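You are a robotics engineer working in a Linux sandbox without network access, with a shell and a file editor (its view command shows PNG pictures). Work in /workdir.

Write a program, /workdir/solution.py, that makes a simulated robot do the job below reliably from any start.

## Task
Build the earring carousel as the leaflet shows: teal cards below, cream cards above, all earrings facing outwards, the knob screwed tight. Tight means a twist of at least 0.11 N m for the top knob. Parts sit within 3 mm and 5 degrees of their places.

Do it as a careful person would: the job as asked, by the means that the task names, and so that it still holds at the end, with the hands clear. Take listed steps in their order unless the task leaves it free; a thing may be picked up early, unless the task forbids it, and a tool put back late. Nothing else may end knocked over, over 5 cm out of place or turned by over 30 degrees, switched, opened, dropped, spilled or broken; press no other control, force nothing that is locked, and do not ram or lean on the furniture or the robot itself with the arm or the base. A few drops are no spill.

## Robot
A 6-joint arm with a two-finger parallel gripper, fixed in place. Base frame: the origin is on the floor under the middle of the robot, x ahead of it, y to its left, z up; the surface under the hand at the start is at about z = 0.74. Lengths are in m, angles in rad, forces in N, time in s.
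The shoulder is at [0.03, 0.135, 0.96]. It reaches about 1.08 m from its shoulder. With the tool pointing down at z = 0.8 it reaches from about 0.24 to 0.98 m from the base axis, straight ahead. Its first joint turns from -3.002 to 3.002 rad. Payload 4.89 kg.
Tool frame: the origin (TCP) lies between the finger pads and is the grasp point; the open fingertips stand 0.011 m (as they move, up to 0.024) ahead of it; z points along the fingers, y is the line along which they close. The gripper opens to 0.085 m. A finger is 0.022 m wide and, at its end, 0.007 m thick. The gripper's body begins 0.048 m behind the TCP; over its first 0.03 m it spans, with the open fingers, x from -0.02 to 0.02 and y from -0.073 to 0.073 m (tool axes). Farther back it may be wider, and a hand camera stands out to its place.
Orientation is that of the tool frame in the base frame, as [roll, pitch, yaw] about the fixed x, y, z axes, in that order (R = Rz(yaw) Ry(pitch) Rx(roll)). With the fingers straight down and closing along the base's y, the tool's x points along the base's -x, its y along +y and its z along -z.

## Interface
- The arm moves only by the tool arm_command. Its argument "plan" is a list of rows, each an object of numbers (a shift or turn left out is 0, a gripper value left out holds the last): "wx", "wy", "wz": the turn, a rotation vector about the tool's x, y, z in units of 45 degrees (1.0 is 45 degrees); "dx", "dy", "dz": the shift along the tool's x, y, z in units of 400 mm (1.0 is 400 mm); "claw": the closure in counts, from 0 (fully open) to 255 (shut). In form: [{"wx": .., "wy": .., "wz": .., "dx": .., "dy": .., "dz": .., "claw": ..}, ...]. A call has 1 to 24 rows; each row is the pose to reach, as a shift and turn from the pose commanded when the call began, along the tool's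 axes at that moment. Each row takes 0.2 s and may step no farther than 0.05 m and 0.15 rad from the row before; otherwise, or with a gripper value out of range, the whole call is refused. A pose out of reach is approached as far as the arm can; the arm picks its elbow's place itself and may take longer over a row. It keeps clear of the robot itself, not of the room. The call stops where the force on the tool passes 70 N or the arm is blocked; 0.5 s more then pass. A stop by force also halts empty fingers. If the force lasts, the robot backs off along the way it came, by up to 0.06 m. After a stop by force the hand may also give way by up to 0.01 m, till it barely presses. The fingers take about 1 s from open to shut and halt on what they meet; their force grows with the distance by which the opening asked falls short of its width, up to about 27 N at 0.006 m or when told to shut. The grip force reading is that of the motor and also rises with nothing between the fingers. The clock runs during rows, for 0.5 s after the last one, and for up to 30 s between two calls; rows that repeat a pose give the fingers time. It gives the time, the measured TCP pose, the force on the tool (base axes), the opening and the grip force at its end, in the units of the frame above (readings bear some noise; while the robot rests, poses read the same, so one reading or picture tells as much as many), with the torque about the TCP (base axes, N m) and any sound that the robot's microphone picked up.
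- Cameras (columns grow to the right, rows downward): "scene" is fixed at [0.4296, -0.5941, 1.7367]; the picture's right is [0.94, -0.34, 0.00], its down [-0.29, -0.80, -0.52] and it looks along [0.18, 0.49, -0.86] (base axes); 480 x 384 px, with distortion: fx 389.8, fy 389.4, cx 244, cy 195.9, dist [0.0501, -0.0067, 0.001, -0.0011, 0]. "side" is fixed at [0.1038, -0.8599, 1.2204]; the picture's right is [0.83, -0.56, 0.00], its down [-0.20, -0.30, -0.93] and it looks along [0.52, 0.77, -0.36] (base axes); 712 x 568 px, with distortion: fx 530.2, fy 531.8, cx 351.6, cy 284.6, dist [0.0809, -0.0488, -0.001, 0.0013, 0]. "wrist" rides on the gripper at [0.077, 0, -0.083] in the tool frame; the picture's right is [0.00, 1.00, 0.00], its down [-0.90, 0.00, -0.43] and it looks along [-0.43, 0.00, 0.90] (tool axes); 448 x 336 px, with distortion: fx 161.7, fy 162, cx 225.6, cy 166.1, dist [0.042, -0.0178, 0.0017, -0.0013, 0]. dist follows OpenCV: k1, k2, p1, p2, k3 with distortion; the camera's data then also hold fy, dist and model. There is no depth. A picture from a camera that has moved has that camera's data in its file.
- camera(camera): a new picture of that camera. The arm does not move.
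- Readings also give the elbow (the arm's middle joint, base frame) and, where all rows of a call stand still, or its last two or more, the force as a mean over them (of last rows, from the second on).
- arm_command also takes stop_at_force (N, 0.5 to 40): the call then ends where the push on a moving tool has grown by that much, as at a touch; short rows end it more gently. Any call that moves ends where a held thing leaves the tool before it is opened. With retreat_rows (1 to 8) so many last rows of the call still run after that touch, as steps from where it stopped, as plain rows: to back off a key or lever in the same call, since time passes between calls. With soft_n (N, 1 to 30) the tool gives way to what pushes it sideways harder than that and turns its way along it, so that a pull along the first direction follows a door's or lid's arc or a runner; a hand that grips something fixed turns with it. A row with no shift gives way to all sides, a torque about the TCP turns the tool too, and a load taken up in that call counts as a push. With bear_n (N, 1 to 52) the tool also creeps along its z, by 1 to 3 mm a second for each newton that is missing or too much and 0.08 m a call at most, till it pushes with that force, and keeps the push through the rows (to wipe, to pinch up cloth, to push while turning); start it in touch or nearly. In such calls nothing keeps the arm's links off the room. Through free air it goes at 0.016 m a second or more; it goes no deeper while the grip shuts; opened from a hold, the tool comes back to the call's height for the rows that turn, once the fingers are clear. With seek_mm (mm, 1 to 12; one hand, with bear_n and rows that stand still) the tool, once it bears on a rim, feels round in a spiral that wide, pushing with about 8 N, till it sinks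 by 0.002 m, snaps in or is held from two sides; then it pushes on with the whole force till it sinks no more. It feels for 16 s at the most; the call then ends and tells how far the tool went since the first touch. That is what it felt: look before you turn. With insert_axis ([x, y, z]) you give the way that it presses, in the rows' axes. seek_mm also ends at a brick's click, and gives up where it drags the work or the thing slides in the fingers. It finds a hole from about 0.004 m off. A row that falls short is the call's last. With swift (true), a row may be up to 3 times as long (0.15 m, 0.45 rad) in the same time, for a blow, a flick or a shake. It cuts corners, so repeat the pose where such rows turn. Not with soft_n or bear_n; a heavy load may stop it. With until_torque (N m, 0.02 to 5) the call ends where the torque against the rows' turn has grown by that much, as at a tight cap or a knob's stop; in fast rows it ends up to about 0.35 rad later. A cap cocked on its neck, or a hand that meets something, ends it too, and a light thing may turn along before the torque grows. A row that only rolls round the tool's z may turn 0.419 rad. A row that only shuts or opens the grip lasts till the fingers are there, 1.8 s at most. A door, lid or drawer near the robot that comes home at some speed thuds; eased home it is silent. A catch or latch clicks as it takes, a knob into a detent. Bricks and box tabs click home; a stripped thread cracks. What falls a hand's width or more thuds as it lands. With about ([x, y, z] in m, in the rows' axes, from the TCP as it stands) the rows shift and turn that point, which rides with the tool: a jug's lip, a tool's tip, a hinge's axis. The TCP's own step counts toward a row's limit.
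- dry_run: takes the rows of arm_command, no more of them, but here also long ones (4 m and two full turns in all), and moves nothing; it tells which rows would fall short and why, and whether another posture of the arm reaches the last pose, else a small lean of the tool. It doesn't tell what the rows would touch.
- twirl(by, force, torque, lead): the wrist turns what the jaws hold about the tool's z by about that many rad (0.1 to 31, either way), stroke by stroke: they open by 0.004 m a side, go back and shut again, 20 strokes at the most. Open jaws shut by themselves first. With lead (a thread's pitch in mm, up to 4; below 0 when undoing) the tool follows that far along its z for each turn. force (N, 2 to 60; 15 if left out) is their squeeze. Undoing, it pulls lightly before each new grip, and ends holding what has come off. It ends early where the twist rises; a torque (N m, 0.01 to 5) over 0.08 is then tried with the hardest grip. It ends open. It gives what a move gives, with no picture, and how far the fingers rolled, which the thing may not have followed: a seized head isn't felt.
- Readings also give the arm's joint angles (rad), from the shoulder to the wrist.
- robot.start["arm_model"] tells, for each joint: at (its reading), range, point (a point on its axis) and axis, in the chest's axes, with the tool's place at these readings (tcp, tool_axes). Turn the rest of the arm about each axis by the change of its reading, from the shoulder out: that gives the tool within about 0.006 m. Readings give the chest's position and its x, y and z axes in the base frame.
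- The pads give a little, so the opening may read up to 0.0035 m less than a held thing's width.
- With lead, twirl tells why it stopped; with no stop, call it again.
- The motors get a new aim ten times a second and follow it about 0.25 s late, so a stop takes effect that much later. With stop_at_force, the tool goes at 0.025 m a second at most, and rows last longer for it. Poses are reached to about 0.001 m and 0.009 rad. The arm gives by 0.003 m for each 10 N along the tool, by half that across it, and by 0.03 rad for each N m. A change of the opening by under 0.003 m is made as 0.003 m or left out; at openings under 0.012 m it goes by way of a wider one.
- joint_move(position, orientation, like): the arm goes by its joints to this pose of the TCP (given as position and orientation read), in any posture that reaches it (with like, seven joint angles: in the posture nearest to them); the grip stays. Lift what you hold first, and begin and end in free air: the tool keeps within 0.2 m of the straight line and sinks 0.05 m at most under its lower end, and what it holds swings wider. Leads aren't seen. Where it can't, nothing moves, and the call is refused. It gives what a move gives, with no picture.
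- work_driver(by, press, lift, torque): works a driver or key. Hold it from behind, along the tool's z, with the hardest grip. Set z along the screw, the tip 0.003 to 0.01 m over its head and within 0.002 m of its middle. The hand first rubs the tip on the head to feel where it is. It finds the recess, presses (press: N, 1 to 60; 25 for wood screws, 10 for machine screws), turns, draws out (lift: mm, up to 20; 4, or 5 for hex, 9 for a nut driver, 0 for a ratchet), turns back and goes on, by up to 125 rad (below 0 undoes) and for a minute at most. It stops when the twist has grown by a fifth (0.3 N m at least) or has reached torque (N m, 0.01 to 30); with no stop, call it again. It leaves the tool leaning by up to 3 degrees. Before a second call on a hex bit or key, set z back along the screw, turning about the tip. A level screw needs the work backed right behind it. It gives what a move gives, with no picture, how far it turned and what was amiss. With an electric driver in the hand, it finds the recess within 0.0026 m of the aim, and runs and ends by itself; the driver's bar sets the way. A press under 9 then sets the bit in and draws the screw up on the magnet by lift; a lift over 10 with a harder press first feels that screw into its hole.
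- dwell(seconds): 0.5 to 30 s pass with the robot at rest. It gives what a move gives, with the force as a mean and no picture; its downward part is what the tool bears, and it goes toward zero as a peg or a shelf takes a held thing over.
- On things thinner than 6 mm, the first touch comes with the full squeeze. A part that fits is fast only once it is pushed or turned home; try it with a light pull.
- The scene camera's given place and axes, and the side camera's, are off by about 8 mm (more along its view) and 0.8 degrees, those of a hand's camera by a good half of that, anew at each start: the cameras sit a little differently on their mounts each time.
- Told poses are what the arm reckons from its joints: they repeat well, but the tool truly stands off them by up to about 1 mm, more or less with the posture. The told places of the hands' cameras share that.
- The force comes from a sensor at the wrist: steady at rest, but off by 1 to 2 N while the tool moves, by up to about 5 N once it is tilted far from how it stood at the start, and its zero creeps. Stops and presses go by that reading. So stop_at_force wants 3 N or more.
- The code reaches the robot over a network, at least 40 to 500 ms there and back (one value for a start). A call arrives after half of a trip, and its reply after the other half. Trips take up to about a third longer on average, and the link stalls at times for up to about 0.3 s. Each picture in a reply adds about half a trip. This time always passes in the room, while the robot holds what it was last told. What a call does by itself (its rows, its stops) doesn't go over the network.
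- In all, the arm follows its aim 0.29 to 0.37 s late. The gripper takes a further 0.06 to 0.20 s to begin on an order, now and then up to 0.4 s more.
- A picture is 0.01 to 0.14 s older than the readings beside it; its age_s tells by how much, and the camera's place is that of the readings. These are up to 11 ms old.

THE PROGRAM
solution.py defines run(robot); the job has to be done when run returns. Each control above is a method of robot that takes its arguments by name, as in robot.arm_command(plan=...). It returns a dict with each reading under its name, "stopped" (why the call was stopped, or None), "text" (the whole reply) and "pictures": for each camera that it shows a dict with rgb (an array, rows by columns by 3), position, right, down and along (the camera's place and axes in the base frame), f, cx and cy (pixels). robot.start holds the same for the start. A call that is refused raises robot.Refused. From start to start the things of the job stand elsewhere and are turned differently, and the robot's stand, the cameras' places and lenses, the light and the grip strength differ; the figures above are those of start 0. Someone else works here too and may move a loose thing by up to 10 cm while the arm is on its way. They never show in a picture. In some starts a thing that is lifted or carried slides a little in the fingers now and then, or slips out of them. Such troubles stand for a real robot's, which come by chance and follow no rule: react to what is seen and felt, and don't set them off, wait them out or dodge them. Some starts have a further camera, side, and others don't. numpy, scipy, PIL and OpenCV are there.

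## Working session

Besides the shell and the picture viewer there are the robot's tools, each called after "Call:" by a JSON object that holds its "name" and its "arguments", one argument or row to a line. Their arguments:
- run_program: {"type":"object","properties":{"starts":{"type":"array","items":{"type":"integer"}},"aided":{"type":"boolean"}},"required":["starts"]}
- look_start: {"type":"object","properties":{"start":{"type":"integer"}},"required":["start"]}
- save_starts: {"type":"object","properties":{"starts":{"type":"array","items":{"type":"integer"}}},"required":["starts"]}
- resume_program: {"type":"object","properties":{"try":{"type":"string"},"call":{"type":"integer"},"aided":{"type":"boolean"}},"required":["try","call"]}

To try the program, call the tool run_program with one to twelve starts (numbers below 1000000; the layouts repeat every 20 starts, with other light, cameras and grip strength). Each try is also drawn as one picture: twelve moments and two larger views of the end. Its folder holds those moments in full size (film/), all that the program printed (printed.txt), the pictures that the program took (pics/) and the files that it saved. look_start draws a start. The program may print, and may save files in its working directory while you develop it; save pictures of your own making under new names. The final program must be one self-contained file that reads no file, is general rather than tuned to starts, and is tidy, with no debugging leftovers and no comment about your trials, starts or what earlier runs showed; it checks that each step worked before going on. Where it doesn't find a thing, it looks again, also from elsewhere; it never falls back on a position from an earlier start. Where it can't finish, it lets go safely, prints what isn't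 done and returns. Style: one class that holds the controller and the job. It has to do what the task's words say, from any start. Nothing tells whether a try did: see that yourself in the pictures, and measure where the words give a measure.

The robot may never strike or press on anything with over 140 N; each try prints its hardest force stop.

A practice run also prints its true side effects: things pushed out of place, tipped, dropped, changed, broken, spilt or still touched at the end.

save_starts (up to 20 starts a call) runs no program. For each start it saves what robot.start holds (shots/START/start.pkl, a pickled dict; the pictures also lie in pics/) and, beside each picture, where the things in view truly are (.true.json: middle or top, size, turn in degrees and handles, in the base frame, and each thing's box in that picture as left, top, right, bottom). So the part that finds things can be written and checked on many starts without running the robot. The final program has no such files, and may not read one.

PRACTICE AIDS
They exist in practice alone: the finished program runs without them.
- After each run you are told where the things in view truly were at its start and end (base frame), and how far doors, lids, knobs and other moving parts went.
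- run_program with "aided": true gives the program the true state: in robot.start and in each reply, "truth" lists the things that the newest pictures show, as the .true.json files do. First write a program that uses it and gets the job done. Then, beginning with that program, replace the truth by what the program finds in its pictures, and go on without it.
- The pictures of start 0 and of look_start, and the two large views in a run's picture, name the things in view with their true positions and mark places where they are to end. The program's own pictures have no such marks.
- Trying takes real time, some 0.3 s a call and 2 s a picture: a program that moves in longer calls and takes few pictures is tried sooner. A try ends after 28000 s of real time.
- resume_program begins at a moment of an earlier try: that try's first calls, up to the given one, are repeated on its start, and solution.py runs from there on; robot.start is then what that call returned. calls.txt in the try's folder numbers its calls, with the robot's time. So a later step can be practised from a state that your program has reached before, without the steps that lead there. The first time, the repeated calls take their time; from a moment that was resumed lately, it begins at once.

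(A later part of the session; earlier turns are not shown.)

```bash
cd /workdir; ls; wc -l src/*.py; cat mk.sh; cat t64.py; cat t63.py
```

```text
__pycache__
an.py
base.py
calls.py
chk.py
dev_dry.py
dev_geo.py
dev_survey.py
dev_wrap.py
e.py
e1.py
e10.py
e11.py
e12.py
e13.py
e2.py
e3.py
e4.py
e5.py
e6.py
e7.py
e8.py
e9.py
ed.py
endchk.py
faces.pkl
final.py
geo0.py
h1.py
holdset.pkl
jl.py
land.pkl
land2.pkl
land3.pkl
lay
lg.sh
lr.sh
ls.sh
mc.py
mk.sh
mkexp.py
mont.py
off.py
p1.py
p_a.txt
p_b.txt
pics
plan.py
pr1.py
runs
savelay.py
shots
show.py
solution.py
src
src_016
src_050
src_052
src_057
src_065
src_069
start0
t1.py
t10.py
t11.py
t12.py
t13.py
t14.py
t15.py
t16.py
t17.py
t18.py
t19.py
t2.py
t20.py
t21.py
t22.py
t23.py
t24.py
t25.py
t26.py
t27.py
t28.py
t29.py
t3.py
t30.py
t31.py
t32.py
t33.py
t34.py
t35.py
t36.py
t37.py
t38.py
t39.py
t4.py
t40.py
t41.py
t42.py
t43.py
t44.py
t45.py
t46.py
t47.py
t48.py
t49.py
t5.py
t50.py
t51.py
t52.py
t53.py
t54.py
t55.py
t56.py
t57.py
t58.py
t59.py
t6.py
t60.py
t61.py
t62.py
t63.py
t64.py
t7.py
t8.py
t9.py
t_map.py
t_seg.py
tl.py
v
vv.py
x1.txt
x_dry.py
   275 src/a_geom.py
   394 src/b_vision.py
   341 src/c_arm.py
   483 src/d_see.py
   597 src/e_job.py
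  2090 total
cat src/*.py > final.py; python3 mkexp.py "$@"; python3 -m py_compile solution.py; python3 -m pyflakes final.py 2>/dev/null
from off import *
import io,contextlib
B=restore(sys.argv[1],16 if len(sys.argv)<3 else int(sys.argv[2])); B.held=None
r=B.named('ring'); r.lost=False; r.base=None; foot=B.named('foot')
goals=[foot.pose@shift(z=SEAT_HEIGHT['ring'])@turn(z=y) for y in YAWS]
r.pose=shift(.783,-.208,B.table)
for tight in False,True:
    t=time.time(); c,g,i=B.choose_grip(r,goals,lambda tilt:0.5*abs(tilt-5*DEG),tight)
    if g is not None: p=r.pose@g; print(tight,round(c,1),'yaw',round(heading(p@DOWN)/DEG),'lean',round(leaning(p@DOWN)/DEG),B.gaps(p,.0508,B.obstacles(r),tight=True)*1e3,time.time()-t)
from off import *
B=restore('072_start50426',16); V,_=pickle.load(open('/tmp/V.pkl','rb'))
print([(t.name,(t.pose[:3,3]*1e3).round()) for t in B.things[:8]],B.held)
r=B.named('ring'); r.pose=shift(.783,-.208,B.table); r.lost=False; B.held=None
ob=B.obstacles(r)
close=[v for v in V if int(v.tag) in(179,189)]
fine=-depth_within((B.clutter_gap<0)&(B.map_table(close)[0]==0))
R=[]
for spare in 18,10:
  for yaw,t in product(np.arange(-180,180,7.5),(0,7,15,22,30,40,48,-15,-30)):
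    w=r.model.width+spare*MM; hand=hand_shape(round(w/MM))
    p=r.pose@hand_at([0,0,r.model.hold+12*MM*np.cos(t*DEG)+11*MM*abs(np.sin(t*DEG))],yaw*DEG,t*DEG)@shift(z=12*MM-fingertip(r.model.width))
    if B.can_reach(p):
        G=B.gaps(p,w,ob); P=apply(p,np.vstack([hand.fingers,hand.body])); h=P[:,2]-B.table
        sl=lambda m:(m[cells_of(P)]+0.25*h).min()
        if G[:-1].min()>0.003: R.append((min(G[:-1].min(),sl(fine)),spare,yaw,t,(G[1:]*1e3).round(),round(sl(B.clutter_gap)*1e3),round(sl(fine)*1e3)))
for x in sorted(R,key=lambda x:-x[0])[:22]: print(*x[1:])
```

```bash
cd /workdir; cat src/c_arm.py
```

```text
# ------------------------------------------------------------------------------------------------ the robot and its job

UPPER_ARM, FOREARM, WRIST_ASIDE, WRIST_LINK, WRIST_TO_TCP = 0.425, 0.392, 0.127, 0.1, 0.242
LINK_RADIUS = 0.066
ROLL_LIMIT = 2.9
# The higher the upper arm rises, the less it can swing before it meets the robot's body: rises, and their limits.
SWING_RIGHT = (0.64, 0.77, 1.02, 1.6, 1.7), (-2.5, -2.05, -1.75, -1.75, -1.65)
SWING_LEFT = (1.7, 1.8), (1.7, 0.5)
LEVEL = 55 * DEG
CAMERA_MOUNT = shift(0.077, 0, -0.083) @ turn(y=-25.5 * DEG) @ turn(z=QUARTER)
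TABLE_HEIGHT = 0.74
TALLEST = 0.34
PEDESTAL = np.array([0.19, 0.19, 0.8])
ROWS_PER_CALL = 24
ROW_TURN = 0.125
ROW_KEYS = ("dx", "dy", "dz", "wx", "wy", "wz")
ROW_UNITS = np.array([0.4, 0.4, 0.4, np.pi / 4, np.pi / 4, np.pi / 4])
ROOM = 20 * MM
HOVER = 40 * MM
SPARE = 18 * MM
# Where it is tight, it counts that clutter is mapped too large by this much, and that the leaflet leans back.
LEEWAY, LEAN_BACK = 20 * MM, 0.25
TILTS = np.array([0, 15, -15, 30, -30, 40, -40, 48]) * DEG
WIDE_TILTS = np.array([0, 25, -25, 45, -45, 60, -60, 70, -70]) * DEG
PUSH_TILTS = np.array([0, 20, -20, 42, -42]) * DEG
PUSH_ASIDES = np.array([0, 14, -14]) * MM
YAWS = np.arange(16) * np.pi / 8
ATTEMPTS = 8
PRESS_DEPTH = 3 * MM
FOOTHOLD, RUN_UP, STROKE = 10 * MM, 55 * MM, 70 * MM
KNOB_TORQUE = 0.16
TEAL, CREAM = ("teal", "large tier"), ("cream", "small tier")
# How far a pose may be off along and about its axes: on the table, a card in its slot, and between the pads.
LOOSE = np.array([10 * MM, 10 * MM, 0, 0, 0, 5 * DEG])
SLACK = np.array([0.3 * MM, 1 * MM, 0.5 * MM, 0.5 * DEG, 1 * DEG, 0.5 * DEG])
SLIDE = np.array([0.3 * MM, 0.3 * MM, 3 * MM, 0, 0.5 * DEG, 5 * DEG])
SKID = np.array([3 * MM, 0.3 * MM, 3 * MM, 0, 2 * DEG, 5 * DEG])
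# Where to try next, in mm, when a part lands on a rim.
ROUND_OFFSETS = [(0, 0)] + [(r * np.cos(a), r * np.sin(a)) for r in (1.3, 3.2) for a in np.arange(0, 6, 1.05) + r]
CARD_OFFSETS = ([(0, side * y) for y in (1.2, 2.4, 0.6, 1.8, 3.6, 3, 4.8, 6) for side in (-1, 1)]
                + [(x, y) for y in (0, -1.2, 1.2) for x in (0, -1.7, 1.7)])


class CarouselBuilder:
    """Controls the arm, keeps track of the things on the table and builds the carousel."""

    def __init__(self, robot):
        self.robot = robot
        self.reading = robot.start
        self.shoulder = np.add(robot.start["chest position"], robot.start["arm_model"]["point"][0])
        self.aim = self.tool()
        self.opening = FULL_OPENING
        self.mount = CAMERA_MOUNT
        self.gains = white_balance(pinhole(robot.start["pictures"]["wrist"]))
        self.last_view = None
        self.table = TABLE_HEIGHT
        self.things = []
        self.missed, self.tried = [], []
        self.edge, self.edge_length = shift(-1, 0, TABLE_HEIGHT) @ turn(z=np.pi), 0.0
        self.clutter_gap = np.zeros(MAP_SIZE)
        self.clutter_top = np.full(MAP_SIZE, TABLE_HEIGHT + TALLEST)
        self.held = None
        self.in_hand = None

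    # -------------------------------------------------------------------------------------------- the arm

    def tool(self):
        """The measured pose of the tool."""
        rotation = Rotation.from_euler("xyz", self.reading["orientation"]).as_rotvec()
        return shift(*self.reading["position"]) @ turn(*rotation)

    def wrist(self, pose):
        """The wrist at a tool pose: its place from the shoulder, the arm's swing, its link's way and its roll."""
        place = pose[:3, 3] - WRIST_TO_TCP * pose[:3, 2] - self.shoulder
        swing = np.arctan2(place[1], place[0]) - np.arcsin(min(WRIST_ASIDE / np.hypot(*place[:2]), 1))
        link = np.cross(pose[:3, 2], turn(z=swing)[:3, 1])
        return place, swing, link, np.arctan2(link @ pose[:3, 1], -link @ pose[:3, 0])

    def links(self, pose):
        """The arm at a tool pose: points along its links, its stretch and its wrist's roll. None if out of reach."""
        wrist, swing, link, roll = self.wrist(pose)
        ahead, left, up = turn(z=swing)[:3, :3].T
        bend = wrist - WRIST_LINK * unit(link)
        end = bend - WRIST_ASIDE * left
        span = np.linalg.norm(end)
        if not (np.hypot(*wrist[:2]) > 0.27 and np.linalg.norm(link) > 0.24 and 0.2 < span < 0.806):
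            return None
        rise = np.arctan2(end[2], end @ ahead) + np.arccos((UPPER_ARM ** 2 + span ** 2 - FOREARM ** 2)
                                                           / (2 * UPPER_ARM * span))
        elbow = UPPER_ARM * (np.cos(rise) * ahead + np.sin(rise) * up)
        forearm = end - elbow
        nod = np.arctan2(forearm @ ahead, forearm[2]) % (2 * np.pi) + np.arctan2(link[2], link @ ahead)
        if not (-1.0 < nod < 4.68 and np.interp(rise, *SWING_RIGHT) < swing < np.interp(rise, *SWING_LEFT)):
            return None
        bones = [(0.135 * left, elbow + 0.135 * left), (elbow, end), (end - 0.03 * left, bend),
                 (bend - 0.03 * unit(link), wrist), (wrist - 0.03 * pose[:3, 2], wrist + 0.04 * pose[:3, 2])]
        bones = [np.linspace(a, b, int(np.linalg.norm(b - a) / 0.02) + 2) + self.shoulder for a, b in bones]
        hand = apply(pose, [np.zeros(3), CAMERA_MOUNT[:3, 3]])
        if min(cdist(hand, np.vstack(bones[:2])).min(), cdist(hand[:, :2], [self.shoulder[:2]]).min() - 0.03) < 0.14:
            return None
        return SimpleNamespace(points=np.vstack(bones), span=span, roll=roll, fold=-pose[:3, 2] @ left)

    def can_reach(self, pose):
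        """Whether the arm can take a pose. A hand that lies nearly level must also be able to tip there on the spot."""
        if any(apart(pose, other, 3) < 0.05 and pose[:3, 2] @ other[:3, 2] > 0.9 for other in self.missed):
            return False
        shares = (1, 0.85, 0.7, 0.5, 0.3) if leaning(pose @ DOWN) > LEVEL else (1,)
        postures = (self.links(self.less_tipped(pose, share)) for share in shares)
        return all(posture and abs(posture.roll) < ROLL_LIMIT for posture in postures)

    def less_tipped(self, pose, share):
        return self.from_polar(self.polar(pose) * [1, 1, 1, 1, share, share]) if share < 1 else pose

    def plan_for(self, poses):
        """The rows that lead to these poses from the one last commanded. A turn may go on past the half."""
        steps = [step_between(self.aim, pose) for pose in poses]
        for before, step in zip(steps, steps[1:]):
            if np.linalg.norm(step[3:] - before[3:]) > np.pi:
                step[3:] -= 2 * np.pi * unit(step[3:])
        return [dict(zip(ROW_KEYS, (step / ROW_UNITS).tolist())) for step in steps]

    def drive(self, poses, openings=None, retrace=True, **options):
        """Runs the tool through these poses, one a row. Returns whether it went all the way without a touch."""
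        rows = [(pose, opening) for a, b, opening in zip([self.aim] + poses, poses, openings or [None] * len(poses))
                for pose in between(a, b, 48 * MM, 0.14)]
        for first in range(0, len(rows), ROWS_PER_CALL):
            batch, widths = map(list, zip(*rows[first:first + ROWS_PER_CALL]))
            plan = self.plan_for(batch)
            for row, opening in zip(plan, widths):
                if opening is not None:
                    self.opening, row["claw"] = opening, round(255 * (1 - opening / FULL_OPENING))
            self.reading = self.robot.arm_command(plan=plan, **options)
            stop = self.reading["stopped"]
            if stop and "as much as was asked" in stop:
                self.aim = nearest_on([self.aim] + batch, self.tool())
                return False
            if stop:
                self.aim = self.tool()
                self.missed += [self.aim] if "blocked" in stop else []
                raise RuntimeError(f"the arm {stop}")
            trail, self.aim = [self.aim] + batch, batch[-1]
            if self.held and not self.gripping(self.held):
                raise RuntimeError(f"the {self.held.name} has left the fingers")
            error = step_between(self.aim, self.tool())
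            if np.linalg.norm(error[:3]) > 15 * MM or np.linalg.norm(error[3:]) > 4 * DEG:
                self.aim = self.tool()
                if retrace:
                    self.missed.append(poses[-1])
                    reached = np.argmin([separation(self.aim, pose) for pose in trail[1:]])
                    self.drive(trail[reached::-1], retrace=False)
                raise RuntimeError("the arm did not get where it was sent")
            if not options and len(batch) > 3:
                # The commanded pose is only known by adding up the steps, so it is kept near the measured one.
                self.aim = self.aim @ nudge(error * np.where(np.abs(error) > [1.3 * MM] * 3 + [9e-3] * 3, 0.7, 0.2))
        return True

    def gripping(self, thing):
        """Whether the fingers stand about as far apart as they do on this thing."""
        return abs(self.reading["width"] - thing.model.width) < max(thing.model.width / 3, MM)

    def glide(self, target, stride=20 * MM, **options):
        """Moves in a straight line. Returns whether it went all the way."""
        return self.drive(between(self.aim, target, stride, ROW_TURN), **options)

    def rise(self, height, stride=20 * MM):
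        self.glide(shift(z=height) @ self.aim, stride)

    def set_opening(self, opening):
        self.drive([self.aim] * 3, [opening] * 3)

    def within_reach(self, pose):
        """The pose, drawn towards the middle of the arm's reach or stood more upright as far as it has to be."""
        if self.links(pose):
            return pose
        distance, bearing = self.polar(pose)[:2]
        outward = np.array([4 * MM * np.sign(0.55 - distance), 0, 0, 0, 0, 0])
        forward = -np.sign(bearing) * 6 * MM / distance * np.array([0, 1, 0, 1, 0, 0])
        for k in range(1, 75):
            for option in (self.from_polar(self.polar(pose) + k * outward), self.less_tipped(pose, max(1 - k / 50, 0)),
                           self.from_polar(self.polar(pose) + k * forward)):
                if self.links(option):
                    return option
        return pose

    def polar(self, pose):
        """A pose as distance and bearing from the first joint, height, yaw as the wrist counts it, and lean."""
        x, y = pose[:2, 3] - self.shoulder[:2]
        axis = np.cross(pose[:3, 2], [0, 0, 1])
        lean = unit(axis) * np.arctan2(np.linalg.norm(axis), -pose[2, 2])
        _, swing, _, roll = self.wrist(pose)
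        yaw = swing - roll + wrap(heading(turn(*-lean) @ pose @ DOWN) - swing + roll)
        return np.r_[np.hypot(x, y), np.arctan2(y, x), pose[2, 3], yaw, apply(turn(z=-yaw), lean)[:2]]

    def from_polar(self, point):
        distance, bearing, z, yaw, *lean = point
        x, y = self.shoulder[:2] + distance * np.array([np.cos(bearing), np.sin(bearing)])
        return shift(x, y, z) @ turn(z=yaw) @ turn(*lean) @ DOWN

    def along(self, corners, stride):
        """Poses along a path that is straight between polar corners, eased at both ends."""
        points = resample(corners, np.arange(len(corners)), np.linspace(0, len(corners) - 1, 4 * len(corners) + 20))
        fine = [self.within_reach(self.from_polar(point)) for point in points]
        steps = np.array([step_between(a, b) for a, b in zip(fine, fine[1:])])
        runs, turns = np.linalg.norm(steps[:, :3], axis=1), np.linalg.norm(steps[:, 3:], axis=1)
        # The arm lags and so cuts corners: it is given time where the path's slope changes.
        bends = np.abs(np.diff(np.diff(points[:, 2]) / (runs + MM), prepend=0))
        rows = np.r_[0, np.cumsum(np.maximum(runs / stride, turns / ROW_TURN) + 1.5 * bends + 1e-9)]
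        count = int(rows[-1]) + 3
        pace = np.cumsum(np.minimum(1, 0.4 * np.minimum(np.arange(1, count + 1), np.arange(count, 0, -1))))
        paced = resample(points, rows, pace / pace[-1] * rows[-1])
        return [self.within_reach(self.from_polar(point)) for point in paced]

    def route(self, thing, start, end):
        """A level path for a thing between two points: over bare table, in easy reach and clear of the edge."""
        room = np.minimum(self.room(thing), 1.05 - np.linalg.norm(MAP_POINTS - self.shoulder[:2], axis=-1))
        cost = (1 + 10 * np.maximum(1 - room / (thing.model.radius + 2.5 * ROOM), 0) ** 2
                + 15 * (self.beyond_edge(MAP_POINTS) < min(self.beyond_edge(start), self.beyond_edge(end)) - ROOM))
        if thing is not self.held:
            cost += 200 * np.maximum(1 - room / thing.model.extent, 0)
        return cheapest_path(cost, start[:2], end[:2])

    def stations(self, origin, target):
        """Polar points of the way between two poses, before heights are chosen. A load keeps over bare table."""
        start, end = self.polar(origin), self.polar(target)
        turning = np.linalg.norm((end - start)[3:])
        for pose in origin, target:
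            if leaning(pose @ DOWN) > LEVEL and turning > 0.3 and apart(origin, target) > MM:
                via = self.less_tipped(pose, 0.3)
                return np.vstack([self.stations(origin, via), self.stations(via, target)])
        shares = np.linspace(0, 1, int(max(apart(origin, target) / 0.015, turning / 0.15)) + 3)
        points = resample([start, end], [0, 1], shares)
        if self.held and apart(origin, target) > 30 * MM:
            centre = apply(self.in_hand, self.held.model.centre)
            path = self.route(self.held, apply(origin, centre), apply(target, centre))
            lengths = lengths_along(path)
            points[:, 3:] = resample([start[3:], end[3:]], [0.1, 0.9], shares)
            for point, place in zip(points, resample(path, lengths, shares * lengths[-1])):
                x, y = place - self.from_polar(point)[:2, :3] @ centre - self.shoulder[:2]
                point[:2] = np.hypot(x, y), np.arctan2(y, x)
        return points

    def rehearse(self, path):
        """Has the robot check a path without moving. The end of one that it can't follow is shunned from then on."""
        poses = path[::-(len(path) // ROWS_PER_CALL + 1)][::-1]
        report = self.robot.dry_run(plan=self.plan_for(poses)).get("would fall short") or ""
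        rows = [int(row) for row in re.findall(r"\d+", report.split("(")[0])]
        if len(rows) > 2 or len(poses) in rows:
            self.missed.append(path[-1])
            raise RuntimeError("the arm can't get there")

    def travel(self, target, opening=None):
        """Goes to the target, on the way no higher than it takes to keep clear."""
        opening = self.opening if opening is None else opening
        obstacles = self.obstacles(self.held)
        widths = np.linspace(self.opening, opening, int(abs(opening - self.opening) / (30 * MM) + 1.9))
        ends = [(pose, self.gaps(pose, width, obstacles, loaded=True))
                for pose, width in ((self.aim, self.opening), (target, opening))]
        points = self.stations(self.aim, target)
        for point in points[1:-1]:
            pose = self.from_polar(point)
            least = np.minimum(np.minimum(*(gaps - MM + 0.15 * separation(pose, end) for end, gaps in ends)), 15 * MM)
            for point[2] in np.arange(point[2], max(point[2] + MM, self.table + 0.5), 10 * MM):
                pose = self.within_reach(self.from_polar(point))
                if all(np.all(self.gaps(pose, width, obstacles, loaded=True) > least) for width in widths):
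                    break
        heights = ndimage.maximum_filter1d(points[:, 2], 3)
        points[:, 2] = np.minimum(np.maximum.accumulate(heights), np.maximum.accumulate(heights[::-1])[::-1])
        corners = np.vstack([self.polar(self.aim), points, self.polar(target)])
        path = self.along(corners, (35 if self.held else 45) * MM) + [target]
        self.rehearse(path)
        clear = np.argmax([pose[2, 3] > points[0, 2] - 10 * MM for pose in path])
        self.drive(path, [self.opening] * clear + [opening] * (len(path) - clear))

    # -------------------------------------------------------------------------------------------- keeping clear

    def obstacles(self, but=None):
        points = [apply(thing.pose, thing.model.skin) for thing in self.things if thing is not but]
        return cKDTree(np.vstack(points + [np.zeros((1, 3))]))

    def beyond_edge(self, points):
        """How far points lie beyond the table's near edge."""
        return (points[..., :2] - self.edge[:2, 3]) @ self.edge[:2, 0]

    def table_top(self):
        """The cells of the map that lie on the table and under no clutter."""
        sideways = np.abs((MAP_POINTS - self.edge[:2, 3]) @ self.edge[:2, 1])
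        return (self.clutter_gap > 0) & (self.beyond_edge(MAP_POINTS) < 0) & (sideways < self.edge_length / 2)

    def room(self, but=None):
        """For each cell of the map, how far it is to anything but bare table; below zero inside such a thing."""
        bare = self.table_top()
        for thing in self.things:
            if thing is not but:
                bare &= ~hull_of(apply(thing.pose, thing.model.skin))
        return depth_within(bare)

    def gaps(self, pose, opening, obstacles, loaded=False, tight=False):
        """Margins at a pose: of reach; fingers, hand, arm and load to the things; all to furniture and clutter."""
        posture, hand = self.links(pose), hand_shape(round(opening / MM))
        arm = posture.points if posture else apply(pose, [[0, 0, -WRIST_TO_TCP]])
        # Fingertips may come close to what a part stands on, so they count as a little higher than they are.
        fingers, body = apply(pose, hand.fingers) + [0, 0, 6 * MM], apply(pose, hand.body)
        load = body[:1]
        if loaded and self.held:
            load = apply(pose @ self.in_hand, self.held.model.skin[::3])
            load = np.vstack([load, load - [0, 0, self.held.model.sag]])

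        def to_things(points, radius=0.0):
            return obstacles.query(points, distance_upper_bound=ROOM + radius)[0].min() - radius

        def to_furniture(points, radius=0.0):
            to_table = apply(inverse(self.edge), points)[:, ::2].max(axis=1)
            return np.minimum(to_table, (np.abs(points) - PEDESTAL).max(axis=1)).min() - radius

        def to_clutter(points, radius=0.0):
            cells = cells_of(points)
            leant = cells_of(points + tight * LEAN_BACK * np.outer(points[:, 2] - self.table, self.edge[:3, 0]))
            beside = np.maximum(self.clutter_gap[cells], self.clutter_gap[leant])
            return np.maximum(beside, points[:, 2] - self.clutter_top[cells]).min() - radius

        whole = np.vstack([fingers, body, load])
        return np.minimum(ROOM, [1 if posture else -1,
                                 to_things(fingers), to_things(body), to_things(arm, LINK_RADIUS), to_things(load),
                                 *(min(to(whole), to(arm, LINK_RADIUS)) for to in (to_furniture, to_clutter))])

    def effort(self, pose, opening, obstacles, tight=False):
        """How awkward a pose is; infinite if it can't be taken."""
        if not self.can_reach(pose):
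            return np.inf
        gaps, posture = self.gaps(pose, opening, obstacles, tight=tight), self.links(pose)
        if min(gaps[:-1].min(), gaps[-1] + tight * LEEWAY) < 4 * MM:
            return np.inf
        return (2 * np.sum((1 - gaps / ROOM) ** 2) + 0.3 * max(abs(posture.roll) - 2, 0)
                + 10 * max(0.33 - posture.span, 0, posture.span - 0.77, posture.fold - 0.65))

    def detour(self, pose):
        """A small cost for the way from where the hand is."""
        change = np.abs(self.polar(pose) - self.polar(self.aim))
        return 0.06 * change[3] + 0.3 * change[:3].sum()
```

```bash
cd /workdir; sed -n 1,330p src/e_job.py
```

```text
    # -------------------------------------------------------------------------------------------- handling

    def grips(self, thing, tight):
        """Ways to hold a thing, as (tool pose in its frame, lean). Its axis runs through the ends of the pads."""
        model, card = thing.model, "card" in thing.name
        hand = hand_shape(round((model.width + SPARE) / MM))
        points, own = np.vstack([hand.fingers, hand.body]), cKDTree(model.skin)
        frame, hold, least, yaws, tilts = np.eye(4), model.hold, 0.0, [-QUARTER, QUARTER] if card else YAWS, TILTS
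        if not card and leaning(thing.pose) > 40 * DEG:
            # A part that has tipped over is taken across its waist, from just above what it lies on.
            waist, ground = apply(thing.pose, [0, 0, model.waist]), apply(thing.pose, model.skin)[:, 2].min()
            frame = inverse(thing.pose) @ shift(*waist[:2], ground) @ turn(z=np.arctan2(*thing.pose[1::-1, 2]))
            hold, least, tilts = 2 * MM, waist[2] - ground, WIDE_TILTS
            yaws = YAWS if leaning(thing.pose) > 175 * DEG else [0, np.pi]
        for yaw, tilt in product(yaws, np.r_[tilts, tilts[:5] + 7 * DEG] if tight else tilts):
            height = max(hold + 12 * MM * np.cos(tilt) + 11 * MM * abs(np.sin(tilt)), least)
            grip = frame @ hand_at([0, 0, height], yaw, tilt) @ shift(z=12 * MM - fingertip(model.width))
            if own.query(apply(grip, points), distance_upper_bound=ROOM)[0].min() > 4 * MM:
                yield grip, tilt

    def approach(self, thing, distance):
        """The shift from a grip to where the hand comes from: above, but along a card's face or an overhanging disc."""
        axis, way = thing.pose[:3, 2], np.array([0.0, 0.0, 1.0])
        if "tier" in thing.name and axis[2] < 0:
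            way = unit(way - axis[2] * axis)
        return shift(*distance * (axis if "card" in thing.name else way))

    def choose_grip(self, thing, goals, liking, tight=False):
        """The easiest grip to take a thing and bring it to one of the goals, as (cost, grip, goal's index)."""
        obstacles, efforts = self.obstacles(thing), {}

        def effort(pose, opening):
            key = tuple(pose[:3].round(3).ravel())
            if key not in efforts:
                free = self.can_reach(shift(z=HOVER) @ pose)
                efforts[key] = self.effort(pose, opening, obstacles, tight) if free else np.inf
            return efforts[key]

        best = np.inf, None, None
        for grip, tilt in self.grips(thing, tight):
            start = thing.pose @ grip
            cost = liking(tilt) + self.staleness(start)
            if cost < best[0]:
                cost += effort(start, self.opening_for(thing)) + self.detour(start)
            if cost < best[0] and leaning(thing.pose) > 10 * DEG:
                cost += effort(self.approach(thing, HOVER) @ start, self.opening_for(thing))
            for index, goal in enumerate(goals if cost < best[0] else []):
                end = goal @ grip
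                if abs(end[2, 1]) < 0.2 and end[2, 2] < -0.3:
                    total = cost + effort(end, self.opening_for(thing, True)) + 3 * max(end[2, 2] + 0.65, 0)
                    total += 0.06 * abs(self.polar(end)[3] - self.polar(start)[3])
                    if total < best[0]:
                        best = total, grip, index
        return best

    def staleness(self, pose):
        """A cost for a grip or a push that has been tried before."""
        return 2 * sum(separation(pose, other) < 25 * MM for other in self.tried)

    def opening_for(self, thing, placing=False):
        """How wide the fingers are before a grip, or after it. Round a card in a tier there is little room."""
        narrow = "card" in thing.name and (placing or apart(thing.pose, self.named("foot").pose) < 70 * MM)
        return 13 * MM if narrow else thing.model.width + SPARE

    def grasp(self, thing, grip):
        """Closes the fingers on a thing. One that stands upright is measured on the way down."""
        if grip is None:
            raise RuntimeError(f"there is no clear way to take the {thing.name}")
        views, card, standing = [], "card" in thing.name, self.stands(thing)
        for height in [HOVER] if card else [3.5 * HOVER, HOVER]:
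            self.travel(self.within_reach(self.approach(thing, height) @ thing.pose @ grip), self.opening_for(thing))
            if standing:
                views.append(self.snap())
                measured = self.bearer(thing)
                measured.lost |= not self.measure(measured, views, LOOSE / 10 if thing.base else LOOSE, 0.4)
            for other in self.things:
                if other.lost:
                    raise RuntimeError(f"the {other.name} is not where it was")
        self.glide(self.approach(thing, HOVER - 8 * MM) @ thing.pose @ grip)
        arrived = self.glide(thing.pose @ grip, 5 * MM, stop_at_force=6)
        if arrived:
            self.set_opening(0.0)
        if not (arrived and self.gripping(thing)):
            thing.lost = True
            self.tried.append(thing.pose @ grip)
            self.set_opening(self.opening_for(thing))
            self.glide(self.approach(thing, HOVER) @ self.aim)
            raise RuntimeError(f"the fingers did not close on the {thing.name}")

    def pick(self, thing, grip):
        """Takes a thing and lifts it clear."""
        self.grasp(thing, grip)
        source, base, stood = thing.pose, thing.base, self.stands(thing)
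        self.held, self.in_hand, thing.base = thing, centred(inverse(self.tool()) @ source), None
        self.lift(SLOT_DEPTH + thing.model.sag + 5 * MM if "card" in thing.name else HOVER)
        if stood and "card" not in thing.name:
            self.check_hold(self.snap())
            if self.held_height(source) < HOVER - 6 * MM and base is None:
                self.set_down(source)
                raise RuntimeError(f"the {thing.name} slid in the fingers")

    def lift(self, height):
        """Raises the held thing by a height, or as far as it takes to bring it off the rod."""
        foot = self.named("foot")
        threaded = apart(self.aim @ self.in_hand, foot.pose) < 15 * MM
        self.rise(max(height, threaded * (foot.model.height + HOVER - self.held_height(foot.pose))), 8 * MM)

    def check_hold(self, view):
        """Measures how an upright held part sits between the pads, in case it has slid or turned."""
        thing, start = self.held, self.held.pose
        across = start[:3, :3].T @ view.tool[:3, 1]
        contact = start @ shift(z=(thing.model.hold + thing.model.height) / 2)
        contact = contact @ turn(z=np.arctan2(-across[0], across[1]))
        best = self.fit([thing], [view], np.zeros(6), (2,))[1] + 2, start
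        sags = np.arange(0, min(thing.model.height - thing.model.hold, 30 * MM), 6 * MM)
        # Only a tier's outline is wide enough to tell a slide along the pads from one downwards.
        for aside, sag in product([0, -4 * MM, 4 * MM] if "tier" in thing.name else [0], sags):
            thing.pose = shift(*aside * contact[:3, 0]) @ shift(z=-sag) @ start
            motion, confirmed, expected = self.fit([thing], [view], SKID if aside else SLIDE, (6, 3, 2, 2), contact)
            merit, least = (confirmed / 1.2 - 3, 0.25) if aside else (confirmed, 0.4)
            if merit > best[0] and confirmed > least * expected:
                best = merit, motion @ thing.pose
            if confirmed > 0.85 * expected:
                break
        # A small change in height is more likely an error of sight than a slide.
        rise = best[1][2, 3] - start[2, 3]
        thing.pose = shift(z=-rise * (rise > -1.5 * MM)) @ best[1]
        self.in_hand = inverse(view.tool) @ thing.pose

    def holding_at(self, pose, height=0.0):
        """The tool's pose that puts the held thing at a height above a pose."""
        return shift(z=height) @ pose @ inverse(self.in_hand)

    def held_height(self, pose):
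        return (self.tool() @ self.in_hand)[2, 3] - pose[2, 3]

    def let_go(self, pose, base):
        thing, self.held = self.held, None
        thing.pose, thing.base = pose, base
        self.set_opening(self.opening_for(thing, True))
        self.rise(HOVER)

    def free_spots(self, thing):
        """Roomy points on the bare table in easy reach, the best first. Being near the thing counts a little."""
        points, room = MAP_POINTS[::10, ::10].reshape(-1, 2), self.room(thing)[::10, ::10].ravel()
        merit = (np.minimum(room, 0.15) - 0.3 * np.abs(np.linalg.norm(points - self.shoulder[:2], axis=1) - 0.55)
                 - 0.1 * np.linalg.norm(points - thing.pose[:2, 3], axis=1))
        return [[*point, self.table] for point in points[np.argsort(-merit)[:30:10]]]

    def set_down(self, pose):
        """Lowers the held thing to a pose until it or the fingers touch, and lets go."""
        target = self.holding_at(pose)
        if apart(self.aim, target) > 3 * MM or abs(leaning(self.aim) - leaning(target)) > 3 * DEG:
            self.travel(self.holding_at(pose, self.held.model.sag + 12 * MM))
        self.glide(self.holding_at(pose, -2 * MM), 3 * MM, stop_at_force=4)
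        self.let_go(pose, None)

    def hover_over(self, carrier, seat, height):
        """Brings the held thing over its seat and measures both afresh. Returns the seat's pose as seen from there."""
        for found_again in False, True:
            self.travel(self.holding_at(carrier.pose @ seat, height))
            view = self.snap()
            if "card" not in self.held.name:
                self.check_hold(view)
            centre = carrier.pose[:3, 3]
            if self.measure(carrier, [view], LOOSE / 10, 0.27) or found_again:
                goal = carrier.pose @ seat
                self.displace(carrier, shift(*centre - carrier.pose[:3, 3]))
                return goal
            self.find_again(self.bearer(carrier))

    def feel_for_hole(self):
        """Bears on a rim and feels round in a spiral. Returns whether the held thing has sunk, or was in already."""
        height = self.tool()[2, 3]
        self.reading = self.robot.arm_command(plan=[{"dz": 0.0}] * 2, bear_n=6, seek_mm=4)
        self.aim = self.tool()
        inside = self.aim[2, 3] < height - 2 * MM or "two sides" in (self.reading["stopped"] or "")
        return inside and self.gripping(self.held)

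    def enter(self, carrier, seat, rim, depth, offsets, force):
        """Lowers the held thing until it is so deep past a rim, whose height over the seat is given.

        Where it lands on the rim, it is measured again and tried a little aside; where it gets part way in, it is
        tried round that place with a firmer push. Returns where it is heading.
        """
        hover, queue, level, push = rim + self.held.model.sag + 5 * MM, [(0, 0)] + offsets, rim - 3 * MM, force
        while queue:
            offset = queue.pop(0)
            goal = self.hover_over(carrier, seat, hover) @ shift(*np.multiply(offset, MM))
            self.glide(self.holding_at(goal, hover))
            self.glide(self.holding_at(goal, rim - depth - 4 * MM), 1.6 * MM, stop_at_force=push)
            height = self.held_height(goal)
            if height < rim - depth or self.held.name == "knob" and self.feel_for_hole():
                return goal
            if height < level:
                queue, level, push = [offset + 0.7 * np.array(near) for near in offsets], height - 2 * MM, force + 2
            self.rise(hover - self.held_height(goal))
        raise RuntimeError(f"the {self.held.name} does not go in")

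    def slot_in(self, carrier, seat):
        """Puts the held card into a slot of a rack or tier."""
        goal = self.enter(carrier, seat, SLOT_DEPTH, 5 * MM, CARD_OFFSETS, 3)
        self.glide(self.holding_at(goal, 0.5 * MM), 2 * MM, stop_at_force=5)
        self.let_go(carrier.pose @ seat, carrier)

    # -------------------------------------------------------------------------------------------- awkward things

    def move_part(self, thing, tight):
        """Puts a part on an open place, as nearly upright as one grip allows. Returns whether a grip was found."""
        yaws, lean, stood = [turn(z=yaw) for yaw in YAWS[::2]], leaning(thing.pose), self.stands(thing)
        choices = [yaws + [yaw @ turn(x=np.pi) for yaw in yaws if thing.name in ("ring", "spacer")]]
        if lean > 40 * DEG:
            roll = np.arctan2(thing.pose[2, 1], -thing.pose[2, 0])
            if "tier" in thing.name:
                # Set down on its rim, a tier settles upright. Failing that, its hub is turned towards the robot.
                choices += [[yaw @ turn(y=rest * DEG) @ turn(z=roll) for yaw in yaws] for rest in (20, 35)]
                choices.append([turn(z=yaw) @ turn(y=lean) @ turn(z=roll) for yaw in np.pi + TILTS[:5]])
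            else:
                choices.append([yaw @ turn(y=QUARTER) @ turn(z=roll + more) for yaw in yaws for more in YAWS])
        for attitudes in choices:
            goals = [resting(thing.model, turn(z=np.arctan2(spot[1], spot[0])) @ attitude, spot)
                     for spot in self.free_spots(thing) for attitude in attitudes]
            raised = [shift(z=10 * MM) @ goal for goal in goals]
            _, grip, index = self.choose_grip(thing, raised, lambda tilt: 0.0, tight)
            if grip is not None:
                self.pick(thing, grip)
                self.set_down(goals[index])
                thing.lost = not stood
                return True
        return False

    def rack_seats(self, card):
        """The empty slots of both racks as (rack, seat), with the card facing either way."""
        return [(rack, seat @ turn(z=yaw)) for rack in self.things if rack.name == "rack"
                for seat in self.free_seats(rack, card) for yaw in (0, np.pi)]

    def move_card(self, card, tight):
        """Stands a card in a rack. Returns whether a grip was found."""
        seats = [(rack, seat) for rack, seat in self.rack_seats(card) if apart(card.pose, rack.pose @ seat) > 20 * MM]
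        _, grip, index = self.choose_grip(card, [rack.pose @ seat for rack, seat in seats], abs, tight)
        if grip is not None:
            self.pick(card, grip)
            self.slot_in(*seats[index])
        return grip is not None

    def lay_flat(self):
        """Lays the held card on the open table, face up, by leaning it back on its lower edge."""
        card = self.held
        goals = [resting(card.model, turn(z=yaw) @ turn(y=-35 * DEG), spot)
                 for spot in self.free_spots(card) for yaw in YAWS]
        obstacles = self.obstacles(card)
        self.set_down(min(goals, key=lambda goal: self.effort(self.holding_at(goal), 30 * MM, obstacles)
                          + self.detour(self.holding_at(goal))))
        card.lost = True

    def drag(self, card, motions, spots):
        """Presses the shut fingers on a spot of a card and takes it through as many motions as there is room for.

        Returns whether any spot served.
        """
        obstacles, best = self.obstacles(card), (np.inf, [])
        for tilt, spot, yaw in product(PUSH_TILTS, spots, YAWS + np.arctan2(*card.pose[1::-1, 2])):
            start = pointing_at(apply(card.pose, spot) + [0, 0, MM], yaw, tilt)
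            path = [motion @ start for motion in motions]
            cost = 30 * np.linalg.norm(spot - spots[0]) + 4 * abs(tilt) + self.detour(start)
            if cost - len(path) / 2 < best[0] and self.can_reach(shift(z=HOVER) @ start):
                efforts = (self.effort(pose, 0.0, obstacles, tight=True) for pose in path[::3])
                efforts = list(takewhile(np.isfinite, efforts))
                path = path[:3 * len(efforts)]
                if len(path) >= min(5, len(motions)):
                    best = min(best, (cost + np.mean(efforts) - len(path) / 2, path), key=lambda option: option[0])
        path = best[1]
        if path:
            self.travel(shift(z=HOVER / 2) @ path[0], 0.0)
            lowest = apply(path[0], hand_shape(0).fingers)[:, 2].min()
            self.glide(shift(z=self.table - lowest) @ path[0], 3 * MM, stop_at_force=3)
            level = shift(z=self.aim[2, 3] - path[0][2, 3] - PRESS_DEPTH)
            self.drive([level @ path[0]] * 2, stop_at_force=20)
            self.drive([level @ pose for pose in path], stop_at_force=12)
            card.pose = self.aim @ inverse(level @ path[0]) @ card.pose
            self.rise(HOVER, 8 * MM)
        return bool(path)

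    def shove(self, card, points, spots):
        """Slides a card along a level path."""
        lengths = lengths_along(points)
        places = resample(points, lengths, np.linspace(0, lengths[-1], int(lengths[-1] / (4 * MM)) + 2))[:72]
        return self.drag(card, [shift(*place - places[0]) for place in places], spots)

    def swivel(self, card, angle, spots):
        """Turns a flat card. It is kept sliding in small circles, so that it takes little twist."""
        centre, angles = middle(card), np.linspace(0, angle, int(abs(angle) / 0.03) + 5)
        circling = [10 * MM * np.array([np.cos(0.4 * k) - 1, np.sin(0.4 * k), 0]) for k in range(len(angles))]
        motions = [shift(*centre + aside) @ turn(z=yaw) @ shift(*-centre) for yaw, aside in zip(angles, circling)]
        return self.drag(card, motions, spots)

    def strokes(self, thing):
        """Level strokes against a thing's rim, as (cost, fingertip's frame), the most promising first."""
        obstacles, room, skin = self.obstacles(thing), self.room(thing), apply(thing.pose, thing.model.skin)
        found = []
        for bearing in YAWS:
            way = turn(z=bearing)[:3, 0]
            swept = [skin + way * run + [0, 0, MM] for run in np.arange(5, 50, 8) * MM]
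            rubbing = np.isfinite(obstacles.query(swept, distance_upper_bound=3 * MM)[0]).sum(axis=1).mean()
            end = middle(thing) + STROKE * way
            cost = rubbing / 8 - min(room[cells_of(end)], 50 * MM) / (25 * MM)
            cost += 20 * max(np.linalg.norm((end - self.shoulder)[:2]) - 0.85, 0)
            if self.beyond_edge(end) > -30 * MM:
                continue
            for aside, depth in product(np.linspace(-0.9, 0.9, 7) * thing.model.radius, (9 * MM, 4 * MM)):
                frame = shift(*middle(thing)[:2]) @ turn(z=bearing) @ shift(y=aside)
                band = apply(inverse(frame), skin)
                band = band[np.abs(band[:, 1]) < 6 * MM]
                if len(band):
                    rim = band[band[:, 0] < band[:, 0].min() + 4 * MM]
                    frame = frame @ shift(rim[:, 0].min(), 0, max(rim[:, 2].max() - depth, self.table))
                    glancing = 1.7 * abs(aside) / thing.model.radius + 4 * MM / depth
                    found.append((cost + glancing + self.staleness(frame), frame))
        return sorted(found, key=lambda stroke: stroke[0])

    def poke(self, thing):
        """Pushes a thing by its rim with the shut fingers, the way that frees it best. Returns whether it could."""
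        obstacles, own, hand = self.obstacles(thing), cKDTree(apply(thing.pose, thing.model.skin)), hand_shape(0)

        def clear(pose, others, points):
            return others.query(apply(pose, points), distance_upper_bound=ROOM)[0].min() > 2.5 * MM

        def passable(pose):
            return clear(pose, obstacles, hand.fingers) and np.isfinite(self.effort(pose, 0.0, obstacles, tight=True))
```

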